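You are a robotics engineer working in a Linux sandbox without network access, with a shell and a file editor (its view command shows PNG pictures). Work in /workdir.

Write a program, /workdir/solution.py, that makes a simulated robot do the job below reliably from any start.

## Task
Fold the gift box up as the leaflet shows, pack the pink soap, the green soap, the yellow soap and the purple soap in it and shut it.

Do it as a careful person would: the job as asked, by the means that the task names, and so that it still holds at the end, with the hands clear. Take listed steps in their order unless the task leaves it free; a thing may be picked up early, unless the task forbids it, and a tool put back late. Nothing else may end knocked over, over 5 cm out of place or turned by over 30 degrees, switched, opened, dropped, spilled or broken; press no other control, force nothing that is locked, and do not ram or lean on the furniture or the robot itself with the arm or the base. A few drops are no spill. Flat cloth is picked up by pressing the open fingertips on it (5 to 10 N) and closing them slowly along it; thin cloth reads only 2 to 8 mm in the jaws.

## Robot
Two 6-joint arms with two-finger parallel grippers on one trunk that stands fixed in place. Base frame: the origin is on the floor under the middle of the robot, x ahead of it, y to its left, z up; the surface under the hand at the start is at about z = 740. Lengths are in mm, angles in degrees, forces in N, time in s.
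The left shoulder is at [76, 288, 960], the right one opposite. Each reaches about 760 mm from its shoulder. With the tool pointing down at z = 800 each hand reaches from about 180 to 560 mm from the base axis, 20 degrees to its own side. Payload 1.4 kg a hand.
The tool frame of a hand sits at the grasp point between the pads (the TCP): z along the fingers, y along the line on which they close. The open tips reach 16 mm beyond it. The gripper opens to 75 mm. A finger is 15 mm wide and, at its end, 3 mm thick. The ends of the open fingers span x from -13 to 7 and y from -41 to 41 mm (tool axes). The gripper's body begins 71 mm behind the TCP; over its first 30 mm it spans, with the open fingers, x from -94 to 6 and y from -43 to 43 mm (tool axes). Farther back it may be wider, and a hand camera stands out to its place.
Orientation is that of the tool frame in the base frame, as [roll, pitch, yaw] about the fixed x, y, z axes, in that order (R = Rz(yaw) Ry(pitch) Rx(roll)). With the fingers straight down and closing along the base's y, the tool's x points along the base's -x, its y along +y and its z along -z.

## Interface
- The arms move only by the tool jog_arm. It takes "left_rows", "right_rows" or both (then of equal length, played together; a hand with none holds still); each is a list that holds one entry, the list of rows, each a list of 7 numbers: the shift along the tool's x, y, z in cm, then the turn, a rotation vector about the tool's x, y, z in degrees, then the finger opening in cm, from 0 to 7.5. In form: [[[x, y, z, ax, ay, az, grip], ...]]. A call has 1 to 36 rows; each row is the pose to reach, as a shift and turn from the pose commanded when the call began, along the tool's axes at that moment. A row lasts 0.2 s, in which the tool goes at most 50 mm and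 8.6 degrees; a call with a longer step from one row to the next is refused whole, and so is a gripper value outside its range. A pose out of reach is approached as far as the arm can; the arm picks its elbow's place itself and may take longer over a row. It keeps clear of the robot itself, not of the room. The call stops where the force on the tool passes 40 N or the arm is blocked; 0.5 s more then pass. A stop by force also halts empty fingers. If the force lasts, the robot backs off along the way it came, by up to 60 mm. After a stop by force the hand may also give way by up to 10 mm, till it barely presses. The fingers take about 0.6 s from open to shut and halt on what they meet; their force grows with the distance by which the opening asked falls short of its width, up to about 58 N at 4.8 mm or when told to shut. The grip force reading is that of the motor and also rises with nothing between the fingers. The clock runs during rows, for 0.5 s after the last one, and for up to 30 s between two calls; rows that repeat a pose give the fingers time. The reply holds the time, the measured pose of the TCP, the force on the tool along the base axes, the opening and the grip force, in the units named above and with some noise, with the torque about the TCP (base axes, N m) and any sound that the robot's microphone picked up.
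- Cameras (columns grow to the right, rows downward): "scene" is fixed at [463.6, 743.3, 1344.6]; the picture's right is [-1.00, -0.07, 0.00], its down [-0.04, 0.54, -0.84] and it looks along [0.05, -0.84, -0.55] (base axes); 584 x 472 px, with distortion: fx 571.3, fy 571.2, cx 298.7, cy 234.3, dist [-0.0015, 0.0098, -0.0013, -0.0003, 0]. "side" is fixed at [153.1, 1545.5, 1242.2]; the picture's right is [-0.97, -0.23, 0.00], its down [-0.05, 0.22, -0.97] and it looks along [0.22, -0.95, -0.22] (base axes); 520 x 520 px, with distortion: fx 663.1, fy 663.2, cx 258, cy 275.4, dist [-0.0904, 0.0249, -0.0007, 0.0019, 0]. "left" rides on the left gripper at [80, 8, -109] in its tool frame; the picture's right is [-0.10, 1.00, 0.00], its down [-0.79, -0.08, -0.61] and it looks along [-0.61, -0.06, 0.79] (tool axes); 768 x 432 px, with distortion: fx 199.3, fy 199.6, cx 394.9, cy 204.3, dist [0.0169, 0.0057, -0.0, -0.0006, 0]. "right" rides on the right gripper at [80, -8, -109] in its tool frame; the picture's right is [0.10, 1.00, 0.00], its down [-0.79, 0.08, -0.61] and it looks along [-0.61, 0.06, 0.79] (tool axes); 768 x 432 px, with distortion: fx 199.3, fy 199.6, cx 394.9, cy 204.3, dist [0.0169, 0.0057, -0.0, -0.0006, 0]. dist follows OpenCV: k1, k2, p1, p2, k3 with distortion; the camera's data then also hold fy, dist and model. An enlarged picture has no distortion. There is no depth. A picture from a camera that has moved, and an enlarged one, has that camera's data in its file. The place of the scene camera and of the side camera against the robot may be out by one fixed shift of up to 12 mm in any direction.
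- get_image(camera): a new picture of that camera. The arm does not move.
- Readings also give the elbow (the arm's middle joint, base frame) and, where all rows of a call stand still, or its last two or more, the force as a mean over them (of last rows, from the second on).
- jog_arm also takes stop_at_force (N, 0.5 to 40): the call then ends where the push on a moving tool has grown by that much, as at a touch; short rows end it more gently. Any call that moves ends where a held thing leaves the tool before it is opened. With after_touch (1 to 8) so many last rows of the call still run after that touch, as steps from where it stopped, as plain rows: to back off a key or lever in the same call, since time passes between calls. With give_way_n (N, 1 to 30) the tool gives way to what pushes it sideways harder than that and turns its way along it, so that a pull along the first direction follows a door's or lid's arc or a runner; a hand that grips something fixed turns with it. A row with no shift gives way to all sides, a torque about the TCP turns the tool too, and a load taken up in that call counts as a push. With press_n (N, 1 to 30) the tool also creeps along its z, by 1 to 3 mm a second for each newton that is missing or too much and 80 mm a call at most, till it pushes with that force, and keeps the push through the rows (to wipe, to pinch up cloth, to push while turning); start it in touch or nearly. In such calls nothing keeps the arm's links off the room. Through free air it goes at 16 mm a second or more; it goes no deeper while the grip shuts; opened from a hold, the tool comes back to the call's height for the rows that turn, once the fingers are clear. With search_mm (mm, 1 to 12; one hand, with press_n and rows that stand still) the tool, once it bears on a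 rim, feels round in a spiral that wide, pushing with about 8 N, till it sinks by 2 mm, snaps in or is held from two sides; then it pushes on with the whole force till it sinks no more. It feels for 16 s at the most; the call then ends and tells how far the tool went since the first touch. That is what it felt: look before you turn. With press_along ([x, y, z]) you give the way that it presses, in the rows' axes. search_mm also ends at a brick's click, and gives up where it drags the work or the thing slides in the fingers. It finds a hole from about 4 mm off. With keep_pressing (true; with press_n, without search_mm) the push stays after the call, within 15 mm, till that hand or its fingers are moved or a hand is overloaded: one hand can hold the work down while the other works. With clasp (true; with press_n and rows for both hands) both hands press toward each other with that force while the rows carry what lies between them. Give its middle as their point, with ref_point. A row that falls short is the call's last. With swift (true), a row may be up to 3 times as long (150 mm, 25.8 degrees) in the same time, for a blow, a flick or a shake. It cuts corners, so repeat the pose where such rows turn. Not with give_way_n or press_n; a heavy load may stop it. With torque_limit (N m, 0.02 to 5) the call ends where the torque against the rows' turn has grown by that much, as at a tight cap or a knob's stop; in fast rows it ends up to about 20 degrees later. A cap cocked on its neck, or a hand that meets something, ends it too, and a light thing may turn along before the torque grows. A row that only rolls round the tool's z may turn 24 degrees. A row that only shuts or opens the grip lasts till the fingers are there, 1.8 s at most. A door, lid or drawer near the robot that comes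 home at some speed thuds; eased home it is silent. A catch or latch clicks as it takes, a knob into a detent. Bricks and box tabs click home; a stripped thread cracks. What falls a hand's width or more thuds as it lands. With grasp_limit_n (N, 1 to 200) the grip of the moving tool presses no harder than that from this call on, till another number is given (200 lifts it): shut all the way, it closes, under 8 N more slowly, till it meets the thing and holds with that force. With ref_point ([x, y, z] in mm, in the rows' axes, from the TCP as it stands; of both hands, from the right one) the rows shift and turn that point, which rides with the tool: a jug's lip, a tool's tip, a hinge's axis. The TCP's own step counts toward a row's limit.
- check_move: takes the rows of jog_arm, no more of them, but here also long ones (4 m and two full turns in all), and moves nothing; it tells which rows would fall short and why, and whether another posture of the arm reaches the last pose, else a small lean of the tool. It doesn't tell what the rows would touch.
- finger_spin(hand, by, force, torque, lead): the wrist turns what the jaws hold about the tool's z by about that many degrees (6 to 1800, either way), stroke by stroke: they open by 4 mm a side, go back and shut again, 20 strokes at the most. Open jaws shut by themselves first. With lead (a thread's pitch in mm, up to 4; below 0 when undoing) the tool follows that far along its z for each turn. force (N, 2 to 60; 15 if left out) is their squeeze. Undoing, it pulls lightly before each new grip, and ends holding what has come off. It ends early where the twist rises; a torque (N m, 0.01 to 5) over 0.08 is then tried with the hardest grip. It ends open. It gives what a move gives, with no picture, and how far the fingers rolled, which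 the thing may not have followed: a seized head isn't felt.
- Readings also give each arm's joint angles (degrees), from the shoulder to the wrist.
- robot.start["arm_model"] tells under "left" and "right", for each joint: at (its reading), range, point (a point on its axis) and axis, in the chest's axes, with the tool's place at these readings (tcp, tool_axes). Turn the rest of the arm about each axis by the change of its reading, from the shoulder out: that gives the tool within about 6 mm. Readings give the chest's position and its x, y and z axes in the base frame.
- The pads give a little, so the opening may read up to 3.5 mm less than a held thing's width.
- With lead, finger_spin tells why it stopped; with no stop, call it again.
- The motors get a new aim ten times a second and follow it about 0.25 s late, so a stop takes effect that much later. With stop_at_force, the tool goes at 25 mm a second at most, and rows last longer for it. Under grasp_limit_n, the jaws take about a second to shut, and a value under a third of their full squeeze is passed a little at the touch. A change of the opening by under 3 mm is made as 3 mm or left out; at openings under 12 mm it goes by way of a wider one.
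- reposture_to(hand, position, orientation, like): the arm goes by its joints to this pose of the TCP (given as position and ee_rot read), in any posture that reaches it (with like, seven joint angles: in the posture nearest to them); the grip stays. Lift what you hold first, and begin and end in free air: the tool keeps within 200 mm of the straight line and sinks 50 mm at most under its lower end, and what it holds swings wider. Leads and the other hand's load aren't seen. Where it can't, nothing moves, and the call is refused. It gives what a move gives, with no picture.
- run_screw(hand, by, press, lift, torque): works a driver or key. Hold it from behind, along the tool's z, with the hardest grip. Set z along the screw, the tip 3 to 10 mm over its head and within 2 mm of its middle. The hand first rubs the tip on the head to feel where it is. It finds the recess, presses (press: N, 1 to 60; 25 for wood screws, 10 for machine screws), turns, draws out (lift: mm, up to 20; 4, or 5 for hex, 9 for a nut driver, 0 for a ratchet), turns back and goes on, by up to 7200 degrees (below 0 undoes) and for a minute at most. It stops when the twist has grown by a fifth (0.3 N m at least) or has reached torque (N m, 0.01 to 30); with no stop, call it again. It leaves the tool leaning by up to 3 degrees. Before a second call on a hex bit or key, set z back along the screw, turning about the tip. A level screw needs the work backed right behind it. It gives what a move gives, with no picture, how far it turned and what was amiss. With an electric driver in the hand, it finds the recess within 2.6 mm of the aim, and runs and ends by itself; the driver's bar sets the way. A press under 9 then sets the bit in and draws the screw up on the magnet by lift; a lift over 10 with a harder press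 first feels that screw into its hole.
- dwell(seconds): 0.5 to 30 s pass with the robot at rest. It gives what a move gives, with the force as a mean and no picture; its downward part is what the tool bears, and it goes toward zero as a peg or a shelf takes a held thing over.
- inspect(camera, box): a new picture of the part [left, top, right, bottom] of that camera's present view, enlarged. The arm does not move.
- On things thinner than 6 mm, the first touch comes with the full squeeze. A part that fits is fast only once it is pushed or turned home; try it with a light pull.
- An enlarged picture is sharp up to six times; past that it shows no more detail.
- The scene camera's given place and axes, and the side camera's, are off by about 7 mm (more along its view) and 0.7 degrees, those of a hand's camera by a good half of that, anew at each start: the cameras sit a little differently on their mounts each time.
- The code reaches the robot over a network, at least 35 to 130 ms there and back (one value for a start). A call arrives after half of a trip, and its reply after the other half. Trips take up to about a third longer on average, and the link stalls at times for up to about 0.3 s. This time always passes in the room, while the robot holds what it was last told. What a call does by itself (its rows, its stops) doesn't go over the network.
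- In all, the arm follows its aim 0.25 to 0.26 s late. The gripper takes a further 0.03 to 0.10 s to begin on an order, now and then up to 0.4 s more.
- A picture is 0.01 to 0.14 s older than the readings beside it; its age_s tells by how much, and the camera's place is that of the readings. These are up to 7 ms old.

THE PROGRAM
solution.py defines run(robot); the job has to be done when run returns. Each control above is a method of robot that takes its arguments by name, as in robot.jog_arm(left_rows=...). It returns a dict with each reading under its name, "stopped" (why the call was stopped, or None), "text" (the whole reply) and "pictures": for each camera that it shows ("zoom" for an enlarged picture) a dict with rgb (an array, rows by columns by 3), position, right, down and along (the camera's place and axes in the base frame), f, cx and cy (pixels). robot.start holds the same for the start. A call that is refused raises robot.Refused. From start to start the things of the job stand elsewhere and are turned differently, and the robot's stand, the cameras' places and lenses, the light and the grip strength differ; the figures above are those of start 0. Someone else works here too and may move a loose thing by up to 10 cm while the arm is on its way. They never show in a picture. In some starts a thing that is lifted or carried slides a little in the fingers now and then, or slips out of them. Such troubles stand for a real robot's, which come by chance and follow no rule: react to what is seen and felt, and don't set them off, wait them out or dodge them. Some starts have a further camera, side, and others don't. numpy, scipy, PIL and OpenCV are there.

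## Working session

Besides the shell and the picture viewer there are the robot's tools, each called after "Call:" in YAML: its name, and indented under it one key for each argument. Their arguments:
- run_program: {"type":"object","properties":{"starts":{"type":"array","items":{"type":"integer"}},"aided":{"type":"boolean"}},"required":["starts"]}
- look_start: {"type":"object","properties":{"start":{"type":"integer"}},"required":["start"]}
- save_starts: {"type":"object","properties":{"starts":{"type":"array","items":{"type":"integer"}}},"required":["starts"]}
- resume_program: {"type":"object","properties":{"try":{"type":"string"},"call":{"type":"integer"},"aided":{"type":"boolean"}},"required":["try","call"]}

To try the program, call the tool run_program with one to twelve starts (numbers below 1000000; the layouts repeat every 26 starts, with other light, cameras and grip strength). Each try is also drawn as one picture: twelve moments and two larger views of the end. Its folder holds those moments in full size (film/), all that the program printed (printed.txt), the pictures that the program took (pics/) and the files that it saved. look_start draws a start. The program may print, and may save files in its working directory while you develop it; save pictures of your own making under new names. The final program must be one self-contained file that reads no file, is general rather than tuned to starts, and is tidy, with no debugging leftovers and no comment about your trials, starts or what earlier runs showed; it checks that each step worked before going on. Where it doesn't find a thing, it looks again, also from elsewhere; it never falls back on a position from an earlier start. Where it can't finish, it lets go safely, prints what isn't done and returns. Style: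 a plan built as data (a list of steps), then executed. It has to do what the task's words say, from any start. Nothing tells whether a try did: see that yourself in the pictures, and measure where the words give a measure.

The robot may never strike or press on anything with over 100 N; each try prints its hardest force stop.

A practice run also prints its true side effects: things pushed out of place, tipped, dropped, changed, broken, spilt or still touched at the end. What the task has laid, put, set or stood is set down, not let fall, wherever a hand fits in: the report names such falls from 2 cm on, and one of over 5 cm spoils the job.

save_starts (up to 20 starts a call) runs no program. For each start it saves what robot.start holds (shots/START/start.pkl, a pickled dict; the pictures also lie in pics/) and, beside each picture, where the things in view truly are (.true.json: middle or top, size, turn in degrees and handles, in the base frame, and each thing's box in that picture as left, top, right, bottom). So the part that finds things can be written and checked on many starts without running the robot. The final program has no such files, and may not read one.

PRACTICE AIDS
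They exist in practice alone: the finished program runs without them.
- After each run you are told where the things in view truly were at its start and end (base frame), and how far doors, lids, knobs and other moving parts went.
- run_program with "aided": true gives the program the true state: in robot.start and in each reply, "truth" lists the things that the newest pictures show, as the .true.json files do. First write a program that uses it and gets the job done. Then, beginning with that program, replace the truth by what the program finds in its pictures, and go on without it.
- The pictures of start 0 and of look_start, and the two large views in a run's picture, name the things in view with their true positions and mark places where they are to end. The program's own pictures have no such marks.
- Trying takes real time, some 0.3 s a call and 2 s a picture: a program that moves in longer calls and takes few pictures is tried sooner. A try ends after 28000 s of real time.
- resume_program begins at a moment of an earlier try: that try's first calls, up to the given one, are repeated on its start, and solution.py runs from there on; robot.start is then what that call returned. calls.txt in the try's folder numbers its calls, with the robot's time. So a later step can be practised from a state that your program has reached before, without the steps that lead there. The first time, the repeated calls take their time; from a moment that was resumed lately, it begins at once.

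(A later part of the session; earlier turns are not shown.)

Call:
run_program:
  starts: [35,48,26,24,39,43]
  aided: true

```text
start 35: the program ran to its end; ended at 1273 s after 878 calls; force stops 0; side effects: none; picture: runs/066_start35/film.png
truly, at the start (base frame, mm): gift box middle [417.0, 64.0, 741.0], turned 5.0 degrees; soap middle [589.0, -236.0, 754.0], turned -100.0 degrees; gift box inside top [417.0, 66.0, 743.0], turned 5.0 degrees; soap middle [522.0, -224.0, 754.0], turned -60.0 degrees; soap middle [456.0, -212.0, 754.0], turned -20.0 degrees; soap middle [389.0, -200.0, 754.0], turned 20.0 degrees; gift box left side middle [307.0, 54.0, 741.0], turned to -0.0 degrees (shut 90.0, open 0.0); gift box left front ear middle [315.0, -33.0, 741.0], turned to -0.0 degrees (shut 90.0, open 0.0); gift box left back ear middle [300.0, 139.0, 741.0], turned to 0.0 degrees (shut 90.0, open 0.0); soap tray middle [489.0, -218.0, 745.0], turned 80.0 degrees; gift box front wall middle [425.0, -21.0, 741.0], turned to -0.0 degrees (shut 90.0, open 0.0); gift box back wall middle [410.0, 150.0, 741.0], turned to -0.0 degrees (shut 90.0, open 0.0); gift box inner wall middle [430.0, -75.0, 741.0], turned to -0.0 degrees (shut 90.0, open 0.0); gift box left lid wing middle [303.0, 224.0, 741.0], turned to 0.0 degrees (shut 90.0, open 0.0); gift box wall top middle [427.0, -48.0, 741.0], turned to -0.0 degrees (shut 90.0, open 0.0); gift box lid middle [402.0, 230.0, 741.0], turned to -0.0 degrees (shut 90.0, open 0.0)
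truly, at the end (base frame, mm): gift box middle [404.0, 41.0, 741.0], turned 16.0 degrees; soap middle [369.0, 15.0, 753.0], turned 76.0 degrees; gift box inside top [404.0, 43.0, 743.0], turned 16.0 degrees; soap middle [384.0, 60.0, 753.0], turned 11.0 degrees; soap middle [422.0, 31.0, 753.0], turned -9.0 degrees; soap middle [436.0, 72.0, 753.0], turned -170.0 degrees; washcloth middle [426.0, 517.0, 761.0], its own corners [[472.0, 461.0, 743.0], [384.0, 521.0, 743.0], [355.0, 631.0, 749.0], [551.0, 521.0, 745.0]], 40% lying open; wing nut middle [511.0, -450.0, 758.0], turned 180.0 degrees; wing nut middle [511.0, -400.0, 758.0], turned 180.0 degrees; wing nut middle [511.0, -500.0, 758.0], turned 180.0 degrees; wing nut middle [511.0, -550.0, 758.0], turned 180.0 degrees; soap tray middle [489.0, -219.0, 745.0], turned 80.0 degrees; parts holder middle [629.0, -475.0, 750.0], turned -90.0 degrees; short wall middle [659.0, -450.0, 773.0], turned 180.0 degrees; short wall middle [659.0, -400.0, 773.0], turned 180.0 degrees; long wall middle [659.0, -500.0, 773.0], turned 180.0 degrees
truly, parts that move: gift box left side turns from 90 (shut) to 0 (open) degrees: -0 at the start, -0 to 139 on the way, 89.4 at the end; gift box left front ear turns from 90 (shut) to 0 (open) degrees: -0 at the start, -9.4 to 138.7 on the way, 89.6 at the end; gift box left back ear turns from 90 (shut) to 0 (open) degrees: 0 at the start, -9.4 to 160.5 on the way, 89.4 at the end; gift box front wall turns from 90 (shut) to 0 (open) degrees: -0 at the start, -0.4 to 90.6 on the way, 89.4 at the end; gift box back wall turns from 90 (shut) to 0 (open) degrees: -0 at the start, -0.4 to 90.6 on the way, 87.4 at the end; gift box inner wall turns from 90 (shut) to 0 (open) degrees: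 -0 at the start, -0 to 117.2 on the way, 89.5 at the end; gift box left lid wing turns from 90 (shut) to 0 (open) degrees: 0 at the start, 0 to 158.3 on the way, 89.8 at the end; gift box wall top turns from 90 (shut) to 0 (open) degrees: -0 at the start, -0.3 to 92 on the way, 89.7 at the end

start 48: the program ran to its end; ended at 1127 s after 678 calls; force stops 0; side effects: none; picture: runs/066_start48/film.png
truly, at the start (base frame, mm): gift box middle [401.0, 130.0, 741.0], turned -90.0 degrees; soap middle [421.0, -88.0, 754.0], turned 79.0 degrees; gift box inside top [403.0, 130.0, 743.0], turned -90.0 degrees; soap middle [488.0, -101.0, 754.0], turned 119.0 degrees; soap middle [554.0, -113.0, 754.0], turned 159.0 degrees; soap middle [621.0, -126.0, 754.0], turned -161.0 degrees; soap tray middle [521.0, -107.0, 745.0], turned -101.0 degrees; gift box inner wall middle [261.0, 130.0, 741.0], turned to -0.0 degrees (shut 90.0, open 0.0); gift box wall top middle [288.0, 130.0, 741.0], turned to -0.0 degrees (shut 90.0, open 0.0); gift box front wall middle [316.0, 130.0, 741.0], turned to -0.0 degrees (shut 90.0, open 0.0); gift box right side middle [401.0, 19.0, 741.0], turned to -0.0 degrees (shut 90.0, open 0.0); gift box right front ear middle [314.0, 20.0, 741.0], turned to -0.0 degrees (shut 90.0, open 0.0); wing nut middle [511.0, -350.0, 758.0], turned 180.0 degrees; gift box right back ear middle [486.0, 19.0, 741.0], turned to 0.0 degrees (shut 90.0, open 0.0); gift box left front ear middle [314.0, 241.0, 741.0], turned to -0.0 degrees (shut 90.0, open 0.0); wing nut middle [511.0, -400.0, 758.0], turned 180.0 degrees
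truly, at the end (base frame, mm): gift box middle [403.0, 165.0, 742.0], turned -15.0 degrees; soap middle [421.0, -88.0, 754.0], turned 79.0 degrees; gift box inside top [404.0, 167.0, 743.0], turned -15.0 degrees; soap middle [488.0, -101.0, 754.0], turned 119.0 degrees; soap middle [554.0, -113.0, 754.0], turned 159.0 degrees; soap middle [621.0, -126.0, 754.0], turned -161.0 degrees; washcloth middle [426.0, 567.0, 760.0], its own corners [[472.0, 511.0, 743.0], [384.0, 571.0, 743.0], [355.0, 681.0, 748.0], [552.0, 570.0, 745.0]], 41% lying open; gift box left lid wing middle [352.0, 354.0, 742.0], turned to 0.6 degrees (shut 90.0, open 0.0); gift box lid flap middle [468.0, 398.0, 742.0], turned to 0.0 degrees (shut 90.0, open 0.0); wing nut middle [511.0, -450.0, 758.0], turned 180.0 degrees; wing nut middle [511.0, -500.0, 758.0], turned 180.0 degrees; wing nut middle [511.0, -400.0, 758.0], turned 180.0 degrees; gift box lid middle [448.0, 325.0, 742.0], turned to 0.1 degrees (shut 90.0, open 0.0); wing nut middle [511.0, -350.0, 758.0], turned 180.0 degrees; gift box left back ear middle [356.0, 239.0, 770.0], turned to 87.7 degrees (shut 90.0, open 0.0); gift box back wall middle [426.0, 248.0, 742.0], turned to -0.0 degrees (shut 90.0, open 0.0)
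truly, parts that move: gift box inner wall turns from 90 (shut) to 0 (open) degrees: -0 at the start, -1.1 to 12.6 on the way, 0.8 at the end; gift box wall top turns from 90 (shut) to 0 (open) degrees: -0 at the start, -0.2 to 18.5 on the way, 11.5 at the end; gift box front wall turns from 90 (shut) to 0 (open) degrees: -0 at the start, -0.2 to 91.2 on the way, 56.4 at the end; gift box right side turns from 90 (shut) to 0 (open) degrees: -0 at the start, -0 to 137.9 on the way, 75.2 at the end; gift box right front ear turns from 90 (shut) to 0 (open) degrees: -0 at the start, -7.1 to 147.9 on the way, 84.3 at the end; gift box right back ear turns from 90 (shut) to 0 (open) degrees: 0 at the start, -7 to 160.7 on the way, 88.3 at the end; gift box left front ear turns from 90 (shut) to 0 (open) degrees: -0 at the start, -6.6 to 143.8 on the way, 81.9 at the end; gift box left side turns from 90 (shut) to 0 (open) degrees: -0 at the start, -0 to 137.7 on the way, 78.2 at the end
Stopped: it did not work to roll the front wall over the ears. Not done: roll the front wall over the ears, click the tabs into their slots, fold the left wing up, fold the right wing up, fold the flap up, fold the left back ear in, fold the right back ear in, raise the back wall, pack the pink soap, pack the green soap, pack the yellow soap, pack the purple soap, shut the lid

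start 26: the program ran to its end; ended at 1316 s after 904 calls; force stops 0; side effects: none; picture: runs/066_start26/film.png
truly, at the start (base frame, mm): gift box middle [457.0, 23.0, 741.0], turned 77.0 degrees; soap middle [645.0, -198.0, 754.0], turned -99.0 degrees; gift box inside top [456.0, 24.0, 743.0], turned 77.0 degrees; soap middle [578.0, -188.0, 754.0], turned -59.0 degrees; soap middle [510.0, -178.0, 754.0], turned -19.0 degrees; soap middle [443.0, -168.0, 754.0], turned 21.0 degrees; gift box lid middle [296.0, 62.0, 741.0], turned to -0.0 degrees (shut 90.0, open 0.0); gift box lid flap middle [222.0, 79.0, 741.0], turned to -0.0 degrees (shut 90.0, open 0.0); gift box left lid wing middle [270.0, -34.0, 741.0], turned to 0.0 degrees (shut 90.0, open 0.0); gift box back wall middle [374.0, 43.0, 741.0], turned to -0.0 degrees (shut 90.0, open 0.0); gift box left back ear middle [349.0, -64.0, 741.0], turned to 0.0 degrees (shut 90.0, open 0.0); gift box right lid wing middle [316.0, 159.0, 741.0], turned to 0.0 degrees (shut 90.0, open 0.0); gift box right back ear middle [400.0, 150.0, 741.0], turned to 0.0 degrees (shut 90.0, open 0.0); gift box left side middle [432.0, -84.0, 741.0], turned to 0.0 degrees (shut 90.0, open 0.0); gift box right side middle [483.0, 131.0, 741.0], turned to -0.0 degrees (shut 90.0, open 0.0); gift box front wall middle [541.0, 3.0, 741.0], turned to -0.0 degrees (shut 90.0, open 0.0)
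truly, at the end (base frame, mm): gift box middle [431.0, 3.0, 741.0], turned 15.0 degrees; soap middle [397.0, -24.0, 753.0], turned -4.0 degrees; gift box inside top [431.0, 5.0, 743.0], turned 15.0 degrees; soap middle [409.0, 21.0, 753.0], turned 92.0 degrees; soap middle [451.0, -6.0, 753.0], turned -17.0 degrees; soap middle [461.0, 34.0, 753.0], turned -169.0 degrees; washcloth middle [476.0, 517.0, 761.0], its own corners [[522.0, 461.0, 743.0], [434.0, 521.0, 743.0], [405.0, 631.0, 749.0], [601.0, 521.0, 745.0]], 40% lying open; wing nut middle [561.0, -550.0, 758.0], turned 180.0 degrees; wing nut middle [561.0, -500.0, 758.0], turned 180.0 degrees; wing nut middle [561.0, -450.0, 758.0], turned 180.0 degrees; wing nut middle [561.0, -400.0, 758.0], turned 180.0 degrees
truly, parts that move: gift box lid turns from 90 (shut) to 0 (open) degrees: -0 at the start, -0.4 to 94.4 on the way, 94.3 at the end; gift box lid flap turns from 90 (shut) to 0 (open) degrees: -0 at the start, -0 to 129.1 on the way, 85.3 at the end; gift box left lid wing turns from 90 (shut) to 0 (open) degrees: 0 at the start, 0 to 160.3 on the way, 91.1 at the end; gift box back wall turns from 90 (shut) to 0 (open) degrees: -0 at the start, -0.3 to 90.6 on the way, 87.5 at the end; gift box left back ear turns from 90 (shut) to 0 (open) degrees: 0 at the start, -9.2 to 158.5 on the way, 89.4 at the end; gift box right lid wing turns from 90 (shut) to 0 (open) degrees: 0 at the start, 0 to 161.1 on the way, 91.2 at the end; gift box right back ear turns from 90 (shut) to 0 (open) degrees: 0 at the start, -8.4 to 159.4 on the way, 89.4 at the end; gift box left side turns from 90 (shut) to 0 (open) degrees: 0 at the start, 0 to 139 on the way, 89.6 at the end

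start 24: the program ran to its end; ended at 1356 s after 1000 calls; force stops 0; side effects: none; picture: runs/066_start24/film.png
truly, at the start (base frame, mm): gift box middle [502.0, 113.0, 741.0], turned -23.0 degrees; soap middle [613.0, -170.0, 754.0], turned -97.0 degrees; gift box inside top [502.0, 114.0, 743.0], turned -23.0 degrees; soap middle [546.0, -161.0, 754.0], turned -57.0 degrees; soap middle [478.0, -153.0, 754.0], turned -17.0 degrees; soap middle [411.0, -144.0, 754.0], turned 23.0 degrees; gift box left front ear middle [366.0, 76.0, 741.0], turned to -0.0 degrees (shut 90.0, open 0.0); gift box left side middle [400.0, 156.0, 741.0], turned to -0.0 degrees (shut 90.0, open 0.0); soap tray middle [512.0, -157.0, 745.0], turned 83.0 degrees; gift box front wall middle [468.0, 34.0, 741.0], turned to -0.0 degrees (shut 90.0, open 0.0); gift box left back ear middle [433.0, 235.0, 741.0], turned to 0.0 degrees (shut 90.0, open 0.0); gift box wall top middle [457.0, 9.0, 741.0], turned to -0.0 degrees (shut 90.0, open 0.0); gift box inner wall middle [447.0, -16.0, 741.0], turned to -0.0 degrees (shut 90.0, open 0.0); gift box back wall middle [535.0, 192.0, 741.0], turned to -0.0 degrees (shut 90.0, open 0.0); wing nut middle [561.0, -350.0, 758.0], turned 180.0 degrees; gift box left lid wing middle [476.0, 307.0, 741.0], turned to 0.0 degrees (shut 90.0, open 0.0)
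truly, at the end (base frame, mm): gift box middle [448.0, 41.0, 741.0], turned 14.0 degrees; soap middle [411.0, 22.0, 753.0], turned 41.0 degrees; gift box inside top [447.0, 43.0, 743.0], turned 14.0 degrees; soap middle [418.0, 64.0, 753.0], turned 115.0 degrees; soap middle [465.0, 30.0, 753.0], turned 156.0 degrees; soap middle [476.0, 70.0, 753.0], turned -179.0 degrees; wing nut middle [561.0, -450.0, 758.0], turned 180.0 degrees; wing nut middle [561.0, -400.0, 758.0], turned 180.0 degrees; wing nut middle [561.0, -500.0, 758.0], turned 180.0 degrees; wing nut middle [561.0, -350.0, 758.0], turned 180.0 degrees; washcloth middle [476.0, 567.0, 761.0], its own corners [[522.0, 511.0, 743.0], [434.0, 571.0, 743.0], [405.0, 681.0, 749.0], [601.0, 571.0, 745.0]], 40% lying open; parts holder middle [679.0, -425.0, 750.0], turned -90.0 degrees; long wall middle [709.0, -450.0, 773.0], turned 180.0 degrees; short wall middle [709.0, -400.0, 773.0], turned 180.0 degrees; long wall middle [709.0, -500.0, 773.0], turned 180.0 degrees; soap tray middle [511.0, -158.0, 745.0], turned 83.0 degrees
truly, parts that move: gift box left front ear turns from 90 (shut) to 0 (open) degrees: -0 at the start, -8.9 to 147 on the way, 89.6 at the end; gift box left side turns from 90 (shut) to 0 (open) degrees: -0 at the start, -0 to 138.8 on the way, 89.4 at the end; gift box front wall turns from 90 (shut) to 0 (open) degrees: -0 at the start, -0.2 to 90.6 on the way, 89.4 at the end; gift box left back ear turns from 90 (shut) to 0 (open) degrees: 0 at the start, -8.8 to 154.7 on the way, 89.4 at the end; gift box wall top turns from 90 (shut) to 0 (open) degrees: -0 at the start, -0.3 to 91.6 on the way, 89.6 at the end; gift box inner wall turns from 90 (shut) to 0 (open) degrees: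 -0 at the start, -0 to 118.1 on the way, 89.5 at the end; gift box back wall turns from 90 (shut) to 0 (open) degrees: -0 at the start, -0.6 to 90.5 on the way, 87.6 at the end; gift box left lid wing turns from 90 (shut) to 0 (open) degrees: 0 at the start, 0 to 163.3 on the way, 92.6 at the end

start 39: the program ran to its end; ended at 1335 s after 1042 calls; force stops 0; side effects: none; picture: runs/066_start39/film.png
truly, at the start (base frame, mm): gift box middle [454.0, 32.0, 741.0], turned 5.0 degrees; soap middle [698.0, -162.0, 754.0], turned -67.0 degrees; gift box inside top [454.0, 34.0, 743.0], turned 5.0 degrees; soap middle [636.0, -189.0, 754.0], turned -27.0 degrees; soap middle [573.0, -215.0, 754.0], turned 13.0 degrees; soap middle [510.0, -242.0, 754.0], turned 53.0 degrees; gift box left back ear middle [337.0, 108.0, 741.0], turned to 0.0 degrees (shut 90.0, open 0.0); gift box left side middle [344.0, 23.0, 741.0], turned to -0.0 degrees (shut 90.0, open 0.0); gift box left lid wing middle [340.0, 192.0, 741.0], turned to 0.0 degrees (shut 90.0, open 0.0); gift box back wall middle [447.0, 118.0, 741.0], turned to -0.0 degrees (shut 90.0, open 0.0); gift box lid middle [440.0, 198.0, 741.0], turned to -0.0 degrees (shut 90.0, open 0.0); gift box left front ear middle [352.0, -64.0, 741.0], turned to -0.0 degrees (shut 90.0, open 0.0); gift box inner wall middle [467.0, -107.0, 741.0], turned to -0.0 degrees (shut 90.0, open 0.0); gift box wall top middle [464.0, -80.0, 741.0], turned to -0.0 degrees (shut 90.0, open 0.0); wing nut middle [561.0, -350.0, 758.0], turned 180.0 degrees; gift box lid flap middle [433.0, 274.0, 741.0], turned to 0.0 degrees (shut 90.0, open 0.0)
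truly, at the end (base frame, mm): gift box middle [392.0, 131.0, 741.0], turned 171.0 degrees; soap middle [432.0, 136.0, 753.0], turned -18.0 degrees; gift box inside top [392.0, 129.0, 743.0], turned 171.0 degrees; soap middle [399.0, 100.0, 753.0], turned 64.0 degrees; soap middle [379.0, 148.0, 753.0], turned 122.0 degrees; soap middle [512.0, -241.0, 754.0], turned 52.0 degrees; washcloth middle [476.0, 567.0, 761.0], its own corners [[522.0, 511.0, 743.0], [434.0, 571.0, 743.0], [405.0, 681.0, 749.0], [601.0, 571.0, 745.0]], 40% lying open; wing nut middle [561.0, -450.0, 758.0], turned 180.0 degrees; wing nut middle [561.0, -500.0, 758.0], turned 180.0 degrees; wing nut middle [561.0, -400.0, 758.0], turned 180.0 degrees; wing nut middle [561.0, -350.0, 758.0], turned 180.0 degrees; gift box wall top middle [402.0, 189.0, 789.0], turned to 91.7 degrees (shut 90.0, open 0.0); gift box right front ear middle [345.0, 198.0, 766.0], turned to 89.6 degrees (shut 90.0, open 0.0); gift box front wall middle [403.0, 192.0, 766.0], turned to 89.4 degrees (shut 90.0, open 0.0); gift box inner wall middle [401.0, 185.0, 766.0], turned to 87.4 degrees (shut 90.0, open 0.0); gift box left front ear middle [459.0, 179.0, 766.0], turned to 89.6 degrees (shut 90.0, open 0.0)
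truly, parts that move: gift box left back ear turns from 90 (shut) to 0 (open) degrees: 0 at the start, -1 to 156.1 on the way, 89.4 at the end; gift box left side turns from 90 (shut) to 0 (open) degrees: -0 at the start, -0 to 134.8 on the way, 89.6 at the end; gift box left lid wing turns from 90 (shut) to 0 (open) degrees: 0 at the start, 0 to 160.6 on the way, 91.5 at the end; gift box back wall turns from 90 (shut) to 0 (open) degrees: -0 at the start, -0.6 to 90.3 on the way, 43.5 at the end; gift box lid turns from 90 (shut) to 0 (open) degrees: -0 at the start, -0 to 8 on the way, 0.7 at the end; gift box left front ear turns from 90 (shut) to 0 (open) degrees: -0 at the start, -1 to 137.5 on the way, 89.6 at the end; gift box inner wall turns from 90 (shut) to 0 (open) degrees: -0 at the start, -0 to 109.6 on the way, 87.4 at the end; gift box wall top turns from 90 (shut) to 0 (open) degrees: -0 at the start, -0.2 to 97.3 on the way, 91.7 at the end
Stopped: it did not work to pack the purple soap. Not done: pack the pink soap, pack the green soap, pack the yellow soap, pack the purple soap, shut the lid

start 43: the program ran to its end; ended at 1228 s after 911 calls; force stops 0; side effects: none; picture: runs/066_start43/film.png
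truly, at the start (base frame, mm): gift box middle [481.0, 248.0, 741.0], turned 95.0 degrees; soap middle [329.0, -58.0, 754.0], turned 92.0 degrees; gift box inside top [480.0, 248.0, 743.0], turned 95.0 degrees; soap middle [397.0, -55.0, 754.0], turned 132.0 degrees; soap middle [465.0, -53.0, 754.0], turned 172.0 degrees; soap middle [533.0, -50.0, 754.0], turned -148.0 degrees; gift box back wall middle [396.0, 241.0, 741.0], turned to -0.0 degrees (shut 90.0, open 0.0); gift box lid middle [316.0, 235.0, 741.0], turned to -0.0 degrees (shut 90.0, open 0.0); gift box right lid wing middle [305.0, 334.0, 741.0], turned to 0.0 degrees (shut 90.0, open 0.0); gift box right back ear middle [388.0, 351.0, 741.0], turned to 0.0 degrees (shut 90.0, open 0.0); gift box left lid wing middle [321.0, 135.0, 741.0], turned to 0.0 degrees (shut 90.0, open 0.0); gift box left back ear middle [405.0, 131.0, 741.0], turned to 0.0 degrees (shut 90.0, open 0.0); gift box lid flap middle [240.0, 229.0, 741.0], turned to -0.0 degrees (shut 90.0, open 0.0); gift box right side middle [472.0, 358.0, 741.0], turned to -0.0 degrees (shut 90.0, open 0.0); gift box left side middle [490.0, 138.0, 741.0], turned to -0.0 degrees (shut 90.0, open 0.0); soap tray middle [431.0, -54.0, 745.0], turned -88.0 degrees
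truly, at the end (base frame, mm): gift box middle [395.0, 104.0, 741.0], turned -4.0 degrees; soap middle [355.0, 86.0, 753.0], turned -132.0 degrees; gift box inside top [395.0, 106.0, 743.0], turned -4.0 degrees; soap middle [380.0, 126.0, 753.0], turned -97.0 degrees; soap middle [412.0, 84.0, 753.0], turned -51.0 degrees; soap middle [439.0, 126.0, 753.0], turned -36.0 degrees; wing nut middle [561.0, -400.0, 758.0], turned 180.0 degrees; washcloth middle [476.0, 667.0, 761.0], its own corners [[522.0, 611.0, 743.0], [434.0, 671.0, 743.0], [405.0, 781.0, 749.0], [601.0, 671.0, 745.0]], 40% lying open; wing nut middle [561.0, -350.0, 758.0], turned 180.0 degrees; wing nut middle [561.0, -300.0, 758.0], turned 180.0 degrees; wing nut middle [561.0, -250.0, 758.0], turned 180.0 degrees; long wall middle [709.0, -400.0, 773.0], turned 180.0 degrees; parts holder middle [679.0, -325.0, 750.0], turned -90.0 degrees; long wall middle [709.0, -350.0, 773.0], turned 180.0 degrees; gift box left back ear middle [340.0, 167.0, 766.0], turned to 89.4 degrees (shut 90.0, open 0.0); short wall middle [709.0, -300.0, 773.0], turned 180.0 degrees
truly, parts that move: gift box back wall turns from 90 (shut) to 0 (open) degrees: -0 at the start, -0.6 to 90.5 on the way, 87.6 at the end; gift box lid turns from 90 (shut) to 0 (open) degrees: -0 at the start, -0.4 to 95.7 on the way, 95.7 at the end; gift box right lid wing turns from 90 (shut) to 0 (open) degrees: 0 at the start, 0 to 161.4 on the way, 90.8 at the end; gift box right back ear turns from 90 (shut) to 0 (open) degrees: 0 at the start, -9.1 to 157.9 on the way, 89.4 at the end; gift box left lid wing turns from 90 (shut) to 0 (open) degrees: 0 at the start, 0 to 159.2 on the way, 90.5 at the end; gift box left back ear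 turns from 90 (shut) to 0 (open) degrees: 0 at the start, -3.7 to 158.4 on the way, 89.4 at the end; gift box lid flap turns from 90 (shut) to 0 (open) degrees: -0 at the start, -0 to 118.4 on the way, 83.9 at the end; gift box right side turns from 90 (shut) to 0 (open) degrees: -0 at the start, -0 to 138.9 on the way, 89.8 at the end
```

```bash
cd /workdir; for s in 35 48 26 24 39 43; do echo "== $s $(grep MARK runs/066_start$s/log.txt | awk '{printf "%s:%s ",$3,$1}') $(grep -o 'real [0-9]*' runs/066_start$s/log.txt | tail -1)"; grep "SETBACK\|STUCK" runs/066_start$s/log.txt | cut -c1-130; done
```

```text
== 35 0:125 1:370 2:622 3:670 4:748 5:935 6:985 7:986 8:1081 9:1214  real 1854
== 48 0:120 1:329 2:577 3:720  real 1662
 784 SETBACK the roll is not between the fingers
 836 SETBACK the roll is not between the fingers
 921 SETBACK the roll is not between the fingers
 973 SETBACK the roll is not between the fingers
1053 SETBACK the roll is not between the fingers
1107 SETBACK the roll is not between the fingers
1125 STUCK it did not work to roll the front wall over the ears
== 26 0:126 1:364 2:613 3:666 4:755 5:956 6:1029 7:1030 8:1127 9:1257  real 1900
== 24 0:121 1:359 2:652 3:706 4:795 5:974 6:1046 7:1047 8:1145 9:1295  real 2040
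 373 SETBACK the arm stopped (out of reach)
 387 SETBACK the arm stopped (out of reach)
== 39 0:115 1:339 2:583 3:632 4:801 5:978 6:1047 7:1048 8:1141  real 1947
1255 SETBACK there is no good place for the box
1275 SETBACK there is no good place for the box
1275 SETBACK there is no good place for the box
1275 SETBACK there is no good place for the box
1275 SETBACK there is no good place for the box
1275 SETBACK there is no good place for the box
1275 STUCK it did not work to pack the purple soap
== 43 0:121 1:328 2:565 3:634 4:740 5:893 6:939 7:940 8:1024 9:1171  real 1878
```

View /workdir/runs/066_start35/film.png

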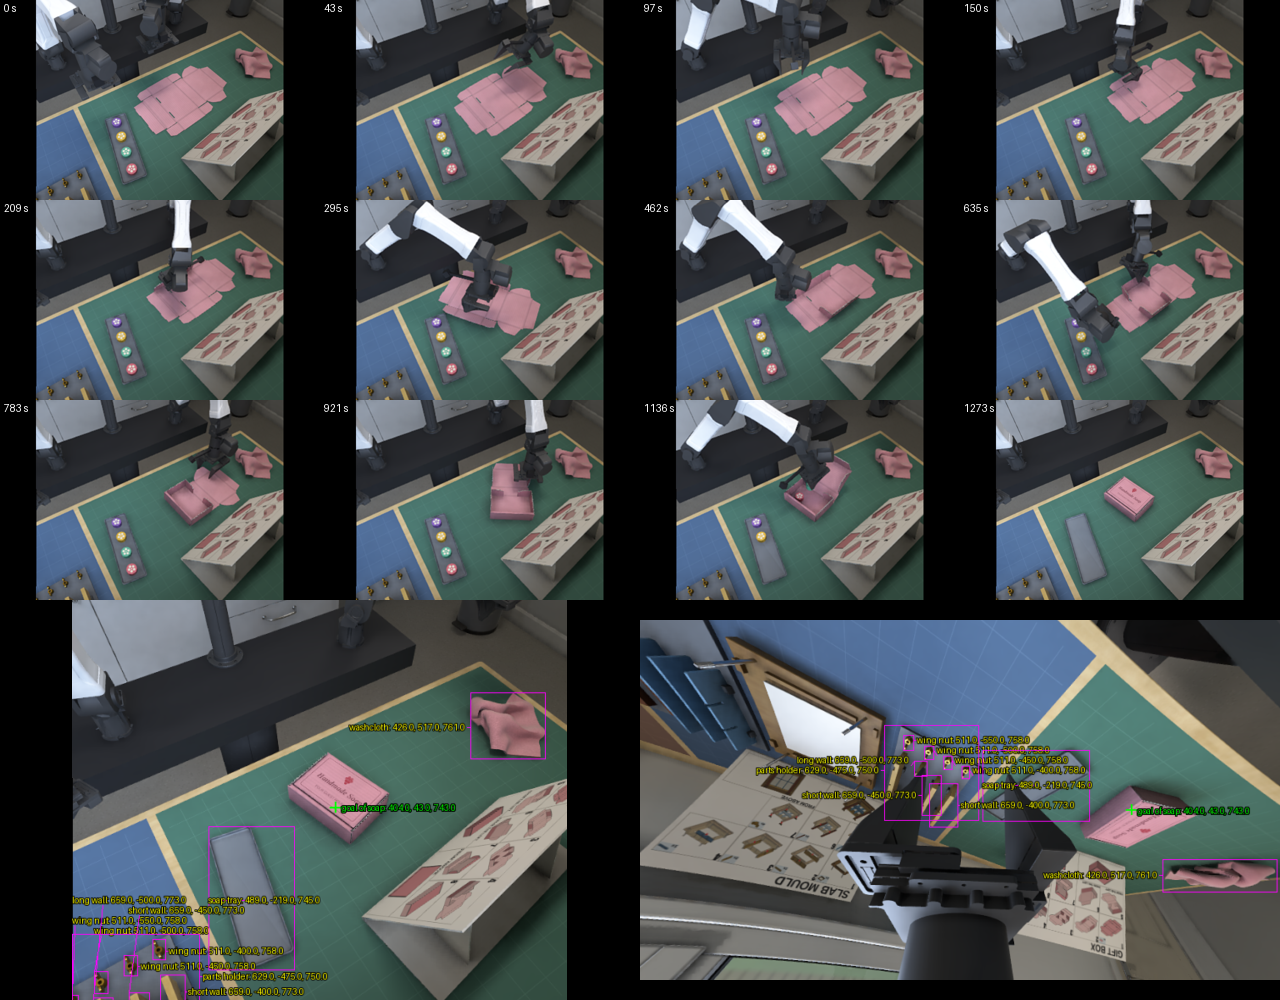

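```bash
cd /workdir; W=200 ./lg 066 48 'MARK 2' 46; echo; W=220 ./lg 066 24 'MARK 1' 16
```

```text
 577 MARK 2 s+=78 s-=78 fe+=84 fe-=82 be+=92 be-=88
 577 route to [386.3 220.2 -30.2] holds 1 suits 1.0 of 451 refused 0
 577 == slide to [386. 220. -30.] [ 426.3 260.2 -170.2] real 866
 577 way left ['right side', 0, 0, False] cost 0.0 rating [12.]
 585 look 116 943 0.86 [] [ 426.2 260.2 -170.2] err [-7.8 0.2 -0.2] 
 607 look 119 1014 0.92 [] [384. 221.3 -30.6] err [-8. 0.3 0.4] 
 607 == raise the front wall [384. 221.3 -30.6] real 916
 612 way right [-15, 90, 30] cost 3.8 rating [10.]
 618 way left ['left side', 22, -30, True] cost 0.0 rating [12.]
 621 look 122 512 0.93 [] [382.8 221.7 -30.4] err [-9.2 0.7 0.6] 
 635 under r lag [-3 4 4] F [-1 3 1] g 0.0 tip [-12 -153 10] z [-29 31 -39] inner=3 top=3 front=3 fe+=84 fe-=82 s-=87 
 642 up r lag [-4 -8 -1] F [1 5 -2] g 0.0 tip [-11 -45 86] z [-27 26 -43] inner=8 top=10 front=91 s+=77 fe+=92 fe-=90 s-=87 
 658 UNSURE [124, 125, 126] 726 0.79 [5] [393.8 226.5 -29.3] front=26 top=3 inner=3 err [-8.2 0.5 -0.3] 
 658 look 127 721 0.79 [7] [393.7 226.5 -29.3] front=26 top=3 inner=3 err [-8.3 0.5 -0.3] 
 658 == raise the front wall [393.7 226.5 -29.3] real 1007
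 658 way right [-15, 90, 20] cost 2.8 rating [12.]
 667 way left ['left side', 22, -30, True] cost 0.0 rating [12.]
 670 look 130 468 0.73 [] [393.1 226.7 -29.1] err [-8.9 0.7 -0.1] front:47
 684 under r lag [0 -8 -8] F [-0 -0 1] g 0.0 tip [-15 -141 22] z [-20 36 -40] inner=1 top=1 front=46 fe+=83 fe-=84 s-=87 
 692 up r lag [-2 -3 2] F [1 6 -1] g 0.0 tip [-13 -49 83] z [-19 27 -47] inner=12 top=18 front=91 s+=76 fe+=94 fe-=93 s-=87 
 707 UNSURE [132, 133, 134] 733 0.77 [1] [396.7 221.1 -28.6] front=26 top=3 inner=3 err [-8.3 1.1 0.4] 
 707 UNSURE [135, 136, 137] 757 0.77 [0] [396.8 221.3 -28.6] front=52 top=2 inner=2 err [-8.2 1.3 0.4] 
 718 look 138 1076 0.79 [21] [397.5 221.1 -28.6] front=50 top=6 inner=6 err [-7.5 1.1 0.4] 
 720 MARK 3 front=50 top=6 inner=6 s+=76 s-=78 fe+=86 fe-=83 be+=89 be-=87
 720 route to [377.5 101.1 -18.6] holds 1 suits 1.7 of 277 refused 0
 720 == slide to [378. 101. -19.] [397.5 221.1 -28.6] real 1106
 720 way left ['left side', 0, 0, True] cost 0.0 rating [12.]
 730 look 141 708 0.75 [] [396.8 220.9 -28.6] err [-8.2 0.9 0.4] fe+:84
 744 look 144 864 0.81 [] [380.4 101.5 -18.5] err [-7.6 1.5 0.5] 
 744 == roll the front wall over the ears [380.4 101.5 -18.5] real 1142
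 750 way right [0, 90, -10] cost 1.0 rating [12.]
 755 way left ['left side', 22, -30, True] cost 0.0 rating [12.]
 761 look 147 682 0.89 [] [379.2 100.9 -18.6] err [-8.8 0.9 0.4] 
 778 90 45.6 7.4 1.0 tab -128.7 81.6 r lag [9 28 28] F [-1 3 -3] g 59.7 tip [-9 -82 15] z [8 17 -54] 
 781 curled 74.2 9.1 1.2 tab -80.3 104.2 r lag [11 14 -1] F [1 1 -2] g 22.8 tip [-10 -65 25] z [8 2 -57] 
 784 shut 90.0 3.5 -0.6 tab -58.7 106.2 r lag [3 5 -5] F [-1 -3 1] g 2.0 tip [-3 -63 29] z [9 -1 -57] 
 784 SETBACK the roll is not between the fingers
 802 look 150 908 0.82 [53] [396.1 133.1 -18.2] front=49 top=6 inner=5 err [-7.9 2.1 -0.2] 
 802 == roll the front wall over the ears [396.1 133.1 -18.2] real 1238
 802 way right [0, 90, -20] cost 2.0 rating [8.3]
 810 way left ['left side', 22, -30, True] cost 0.0 rating [12.]
 815 look 153 614 0.81 [] [395. 132.6 -18.3] err [-9. 1.6 -0.3] 
 830 90 90.6 9.2 1.4 tab -50.2 105.2 r lag [4 -14 -34] F [3 7 -19] g 60.1 tip [-4 -37 72] z [19 27 -47] 
 833 curled 90.8 12.9 1.4 tab -46.3 104.4 r lag [4 1 -33] F [2 7 -12] g 21.8 tip [-3 -52 57] z [20 5 -54] 
 836 shut 90.2 2.6 -0.5 tab -59.1 106.3 r lag [-0 5 -9] F [-0 -1 -1] g 2.3 tip [0 -64 33] z [20 -1 -54] 
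 836 SETBACK the roll is not between the fingers

 359 MARK 1 s+=78 s-=78
 359 == fold the left front ear in [430. 191.9 123. ] real 588
 362 way left [] cost 3.7 rating [12.]
 367 way right [] cost 1.2 rating [3.8]
 373 TEXT right hand out of reach, approached as far as the arm can: row 24 (row 24: the arm would meet the other arm; short by 8.0 mm and 1.0 degrees)
 373 SETBACK the arm stopped (out of reach)
 380 TEXT left hand out of reach, approached as far as the arm can: row 1 (row 1: the arm would meet the other arm; short by 4.0 mm and 1.0 degrees)
 381 TEXT right hand out of reach, approached as far as the arm can: row 1 (row 1: the arm would meet the other arm; short by 32.0 mm and 0.0 degrees)
 382 TEXT left hand out of reach, approached as far as the arm can: row 1 (row 1: the arm would meet the other arm; short by 15.0 mm and 0.0 degrees)
 384 TEXT right hand out of reach, approached as far as the arm can: row 1 (row 1: the arm would meet the other arm; short by 38.0 mm and 0.0 degrees)
 384 look 92 967 0.92 [41] [431.2 190.9 122.9] fe-=-0 err [-12.8 -3.1 -0.1] 
 384 == fold the right front ear in [431.2 190.9 122.9] real 615
 387 TEXT left hand out of reach, approached as far as the arm can: row 1 (row 1: the arm would meet the other arm; short by 12.0 mm and 0.0 degrees)
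 387 SETBACK the arm stopped (out of reach)
 403 look 95 969 0.94 [38] [430.6 191.2 123. ] fe+=-0 err [-13.4 -2.8 -0. ] 
 403 == fold the right front ear in [430.6 191.2 123. ] real 635
```

```bash
cd /workdir; W=170 ./lg 066 39 'MARK 8' 200 | grep -v "gripped\|round lag" | awk '!/spotted/ || /\[-?[0-9 ]?[0-9]\. /' | head -44
```

```text
1141 MARK 8 front=89 top=104 inner=76 back=45 flap=62 s+=88 s-=90 fe+=80 fe-=99 be+=97 be-=92 w+=91 w-=92
1141 == pack the pink soap [392. 125.9 169.7] real 1817
1156 way right [] cost 1.6 rating [12.]
1160 look 312 878 0.81 [] [390.8 126.6 169.9] err [-1.2 -4.4 -1.1] top:92 inner:87 fe+:90 fe-:90
1168 lowered lag [ 1.2 -0.7 -2. ] z 749.8 F [-1. -2. 0.] g 37.3 tilt 28 soap-tip [-1. -4.] z 757 tilt 11
1172 set lag [-0.5 -0.9 -2. ] z 827.0 F [1. 2. 3.] g 48.3 tilt 28 soap-tip [-3. -6.] z 753 tilt 0
1172 look 315 907 0.82 [] [391.2 126.5 169.8] err [-0.8 -4.5 -1.2] top:92 inner:87 fe+:90 fe-:90
1172 spotted pi [-36. -12.]
1172 == pack the green soap [391.2 126.5 169.8] real 1866
1172 spotted pi [-36. -12.]
1172 spotted pi [-36. -12.]
1198 way right [] cost 1.8 rating [12.]
1202 look 370 913 0.84 [] [390.3 127. 169.8] err [-1.7 -4. -1.2] top:92 inner:87 fe-:90
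1210 lowered lag [ 0.8 -0.9 -2.7] z 750.5 F [ 2. 2. -1.] g 37.1 tilt 12 soap-tip [ 0. -5.] z 756 tilt 12
1213 set lag [ 0.1 -2.5 -0.5] z 825.5 F [-6. -7. -0.] g 47.9 tilt 13 soap-tip [-0. -7.] z 753 tilt 0
1213 look 373 931 0.85 [] [391.1 127.2 169.9] err [-0.9 -3.8 -1.1] top:92 inner:87 fe-:90
1213 spotted pi [-36. -13.] gr [-10. 28.]
1213 == pack the yellow soap [391.1 127.2 169.9] real 1947
1213 spotted pi [-36. -12.] gr [-10. 28.]
1213 spotted pi [-36. -13.] gr [-10. 28.]
1240 way right [] cost 0.1 rating [12.]
1246 look 427 868 0.80 [] [389.9 126.5 169.6] err [-2.1 -4.5 -1.4] top:92 inner:87 fe+:90 fe-:90
1252 lowered lag [ 0.1 -1.9 -4.3] z 752.1 F [-1. 0. -0.] g 37.1 tilt 21 soap-tip [-0. -5.] z 753 tilt 1
1255 set lag [ 1.7 -1.3 -3. ] z 828.0 F [5. 9. 2.] g 48.0 tilt 21 soap-tip [ 1. -4.] z 753 tilt 0
1255 look 430 895 0.80 [] [389.8 126.3 169.6] err [-2.2 -4.7 -1.4] top:92 inner:87 fe+:90 fe-:90
1255 SETBACK there is no good place for the box
1275 look 436 1019 0.80 [] [393.2 125.3 169.7] err [ 1.2 -5.7 -1.3] top:92 inner:87 fe+:90 fe-:90
1275 SETBACK there is no good place for the box
1275 look 442 1022 0.79 [] [393.4 125.1 169.7] err [ 1.4 -5.9 -1.3] top:92 inner:87 fe+:90 fe-:90
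1275 SETBACK there is no good place for the box
1275 look 448 1019 0.80 [] [393.1 125.3 169.7] err [ 1.1 -5.7 -1.3] top:92 inner:87 fe+:90 fe-:90
1275 SETBACK there is no good place for the box
1275 look 454 1019 0.80 [] [393.1 125.2 169.7] err [ 1.1 -5.8 -1.3] top:92 inner:87 fe+:90 fe-:90
1275 SETBACK there is no good place for the box
1275 look 460 1012 0.81 [] [392.8 125.3 169.7] err [ 0.8 -5.7 -1.3] top:92 inner:87 fe+:90 fe-:90
1275 SETBACK there is no good place for the box
1275 look 466 1021 0.80 [] [393.2 125.1 169.7] err [ 1.2 -5.9 -1.3] top:92 inner:87 fe+:90 fe-:90
1275 STUCK it did not work to pack the purple soap
```

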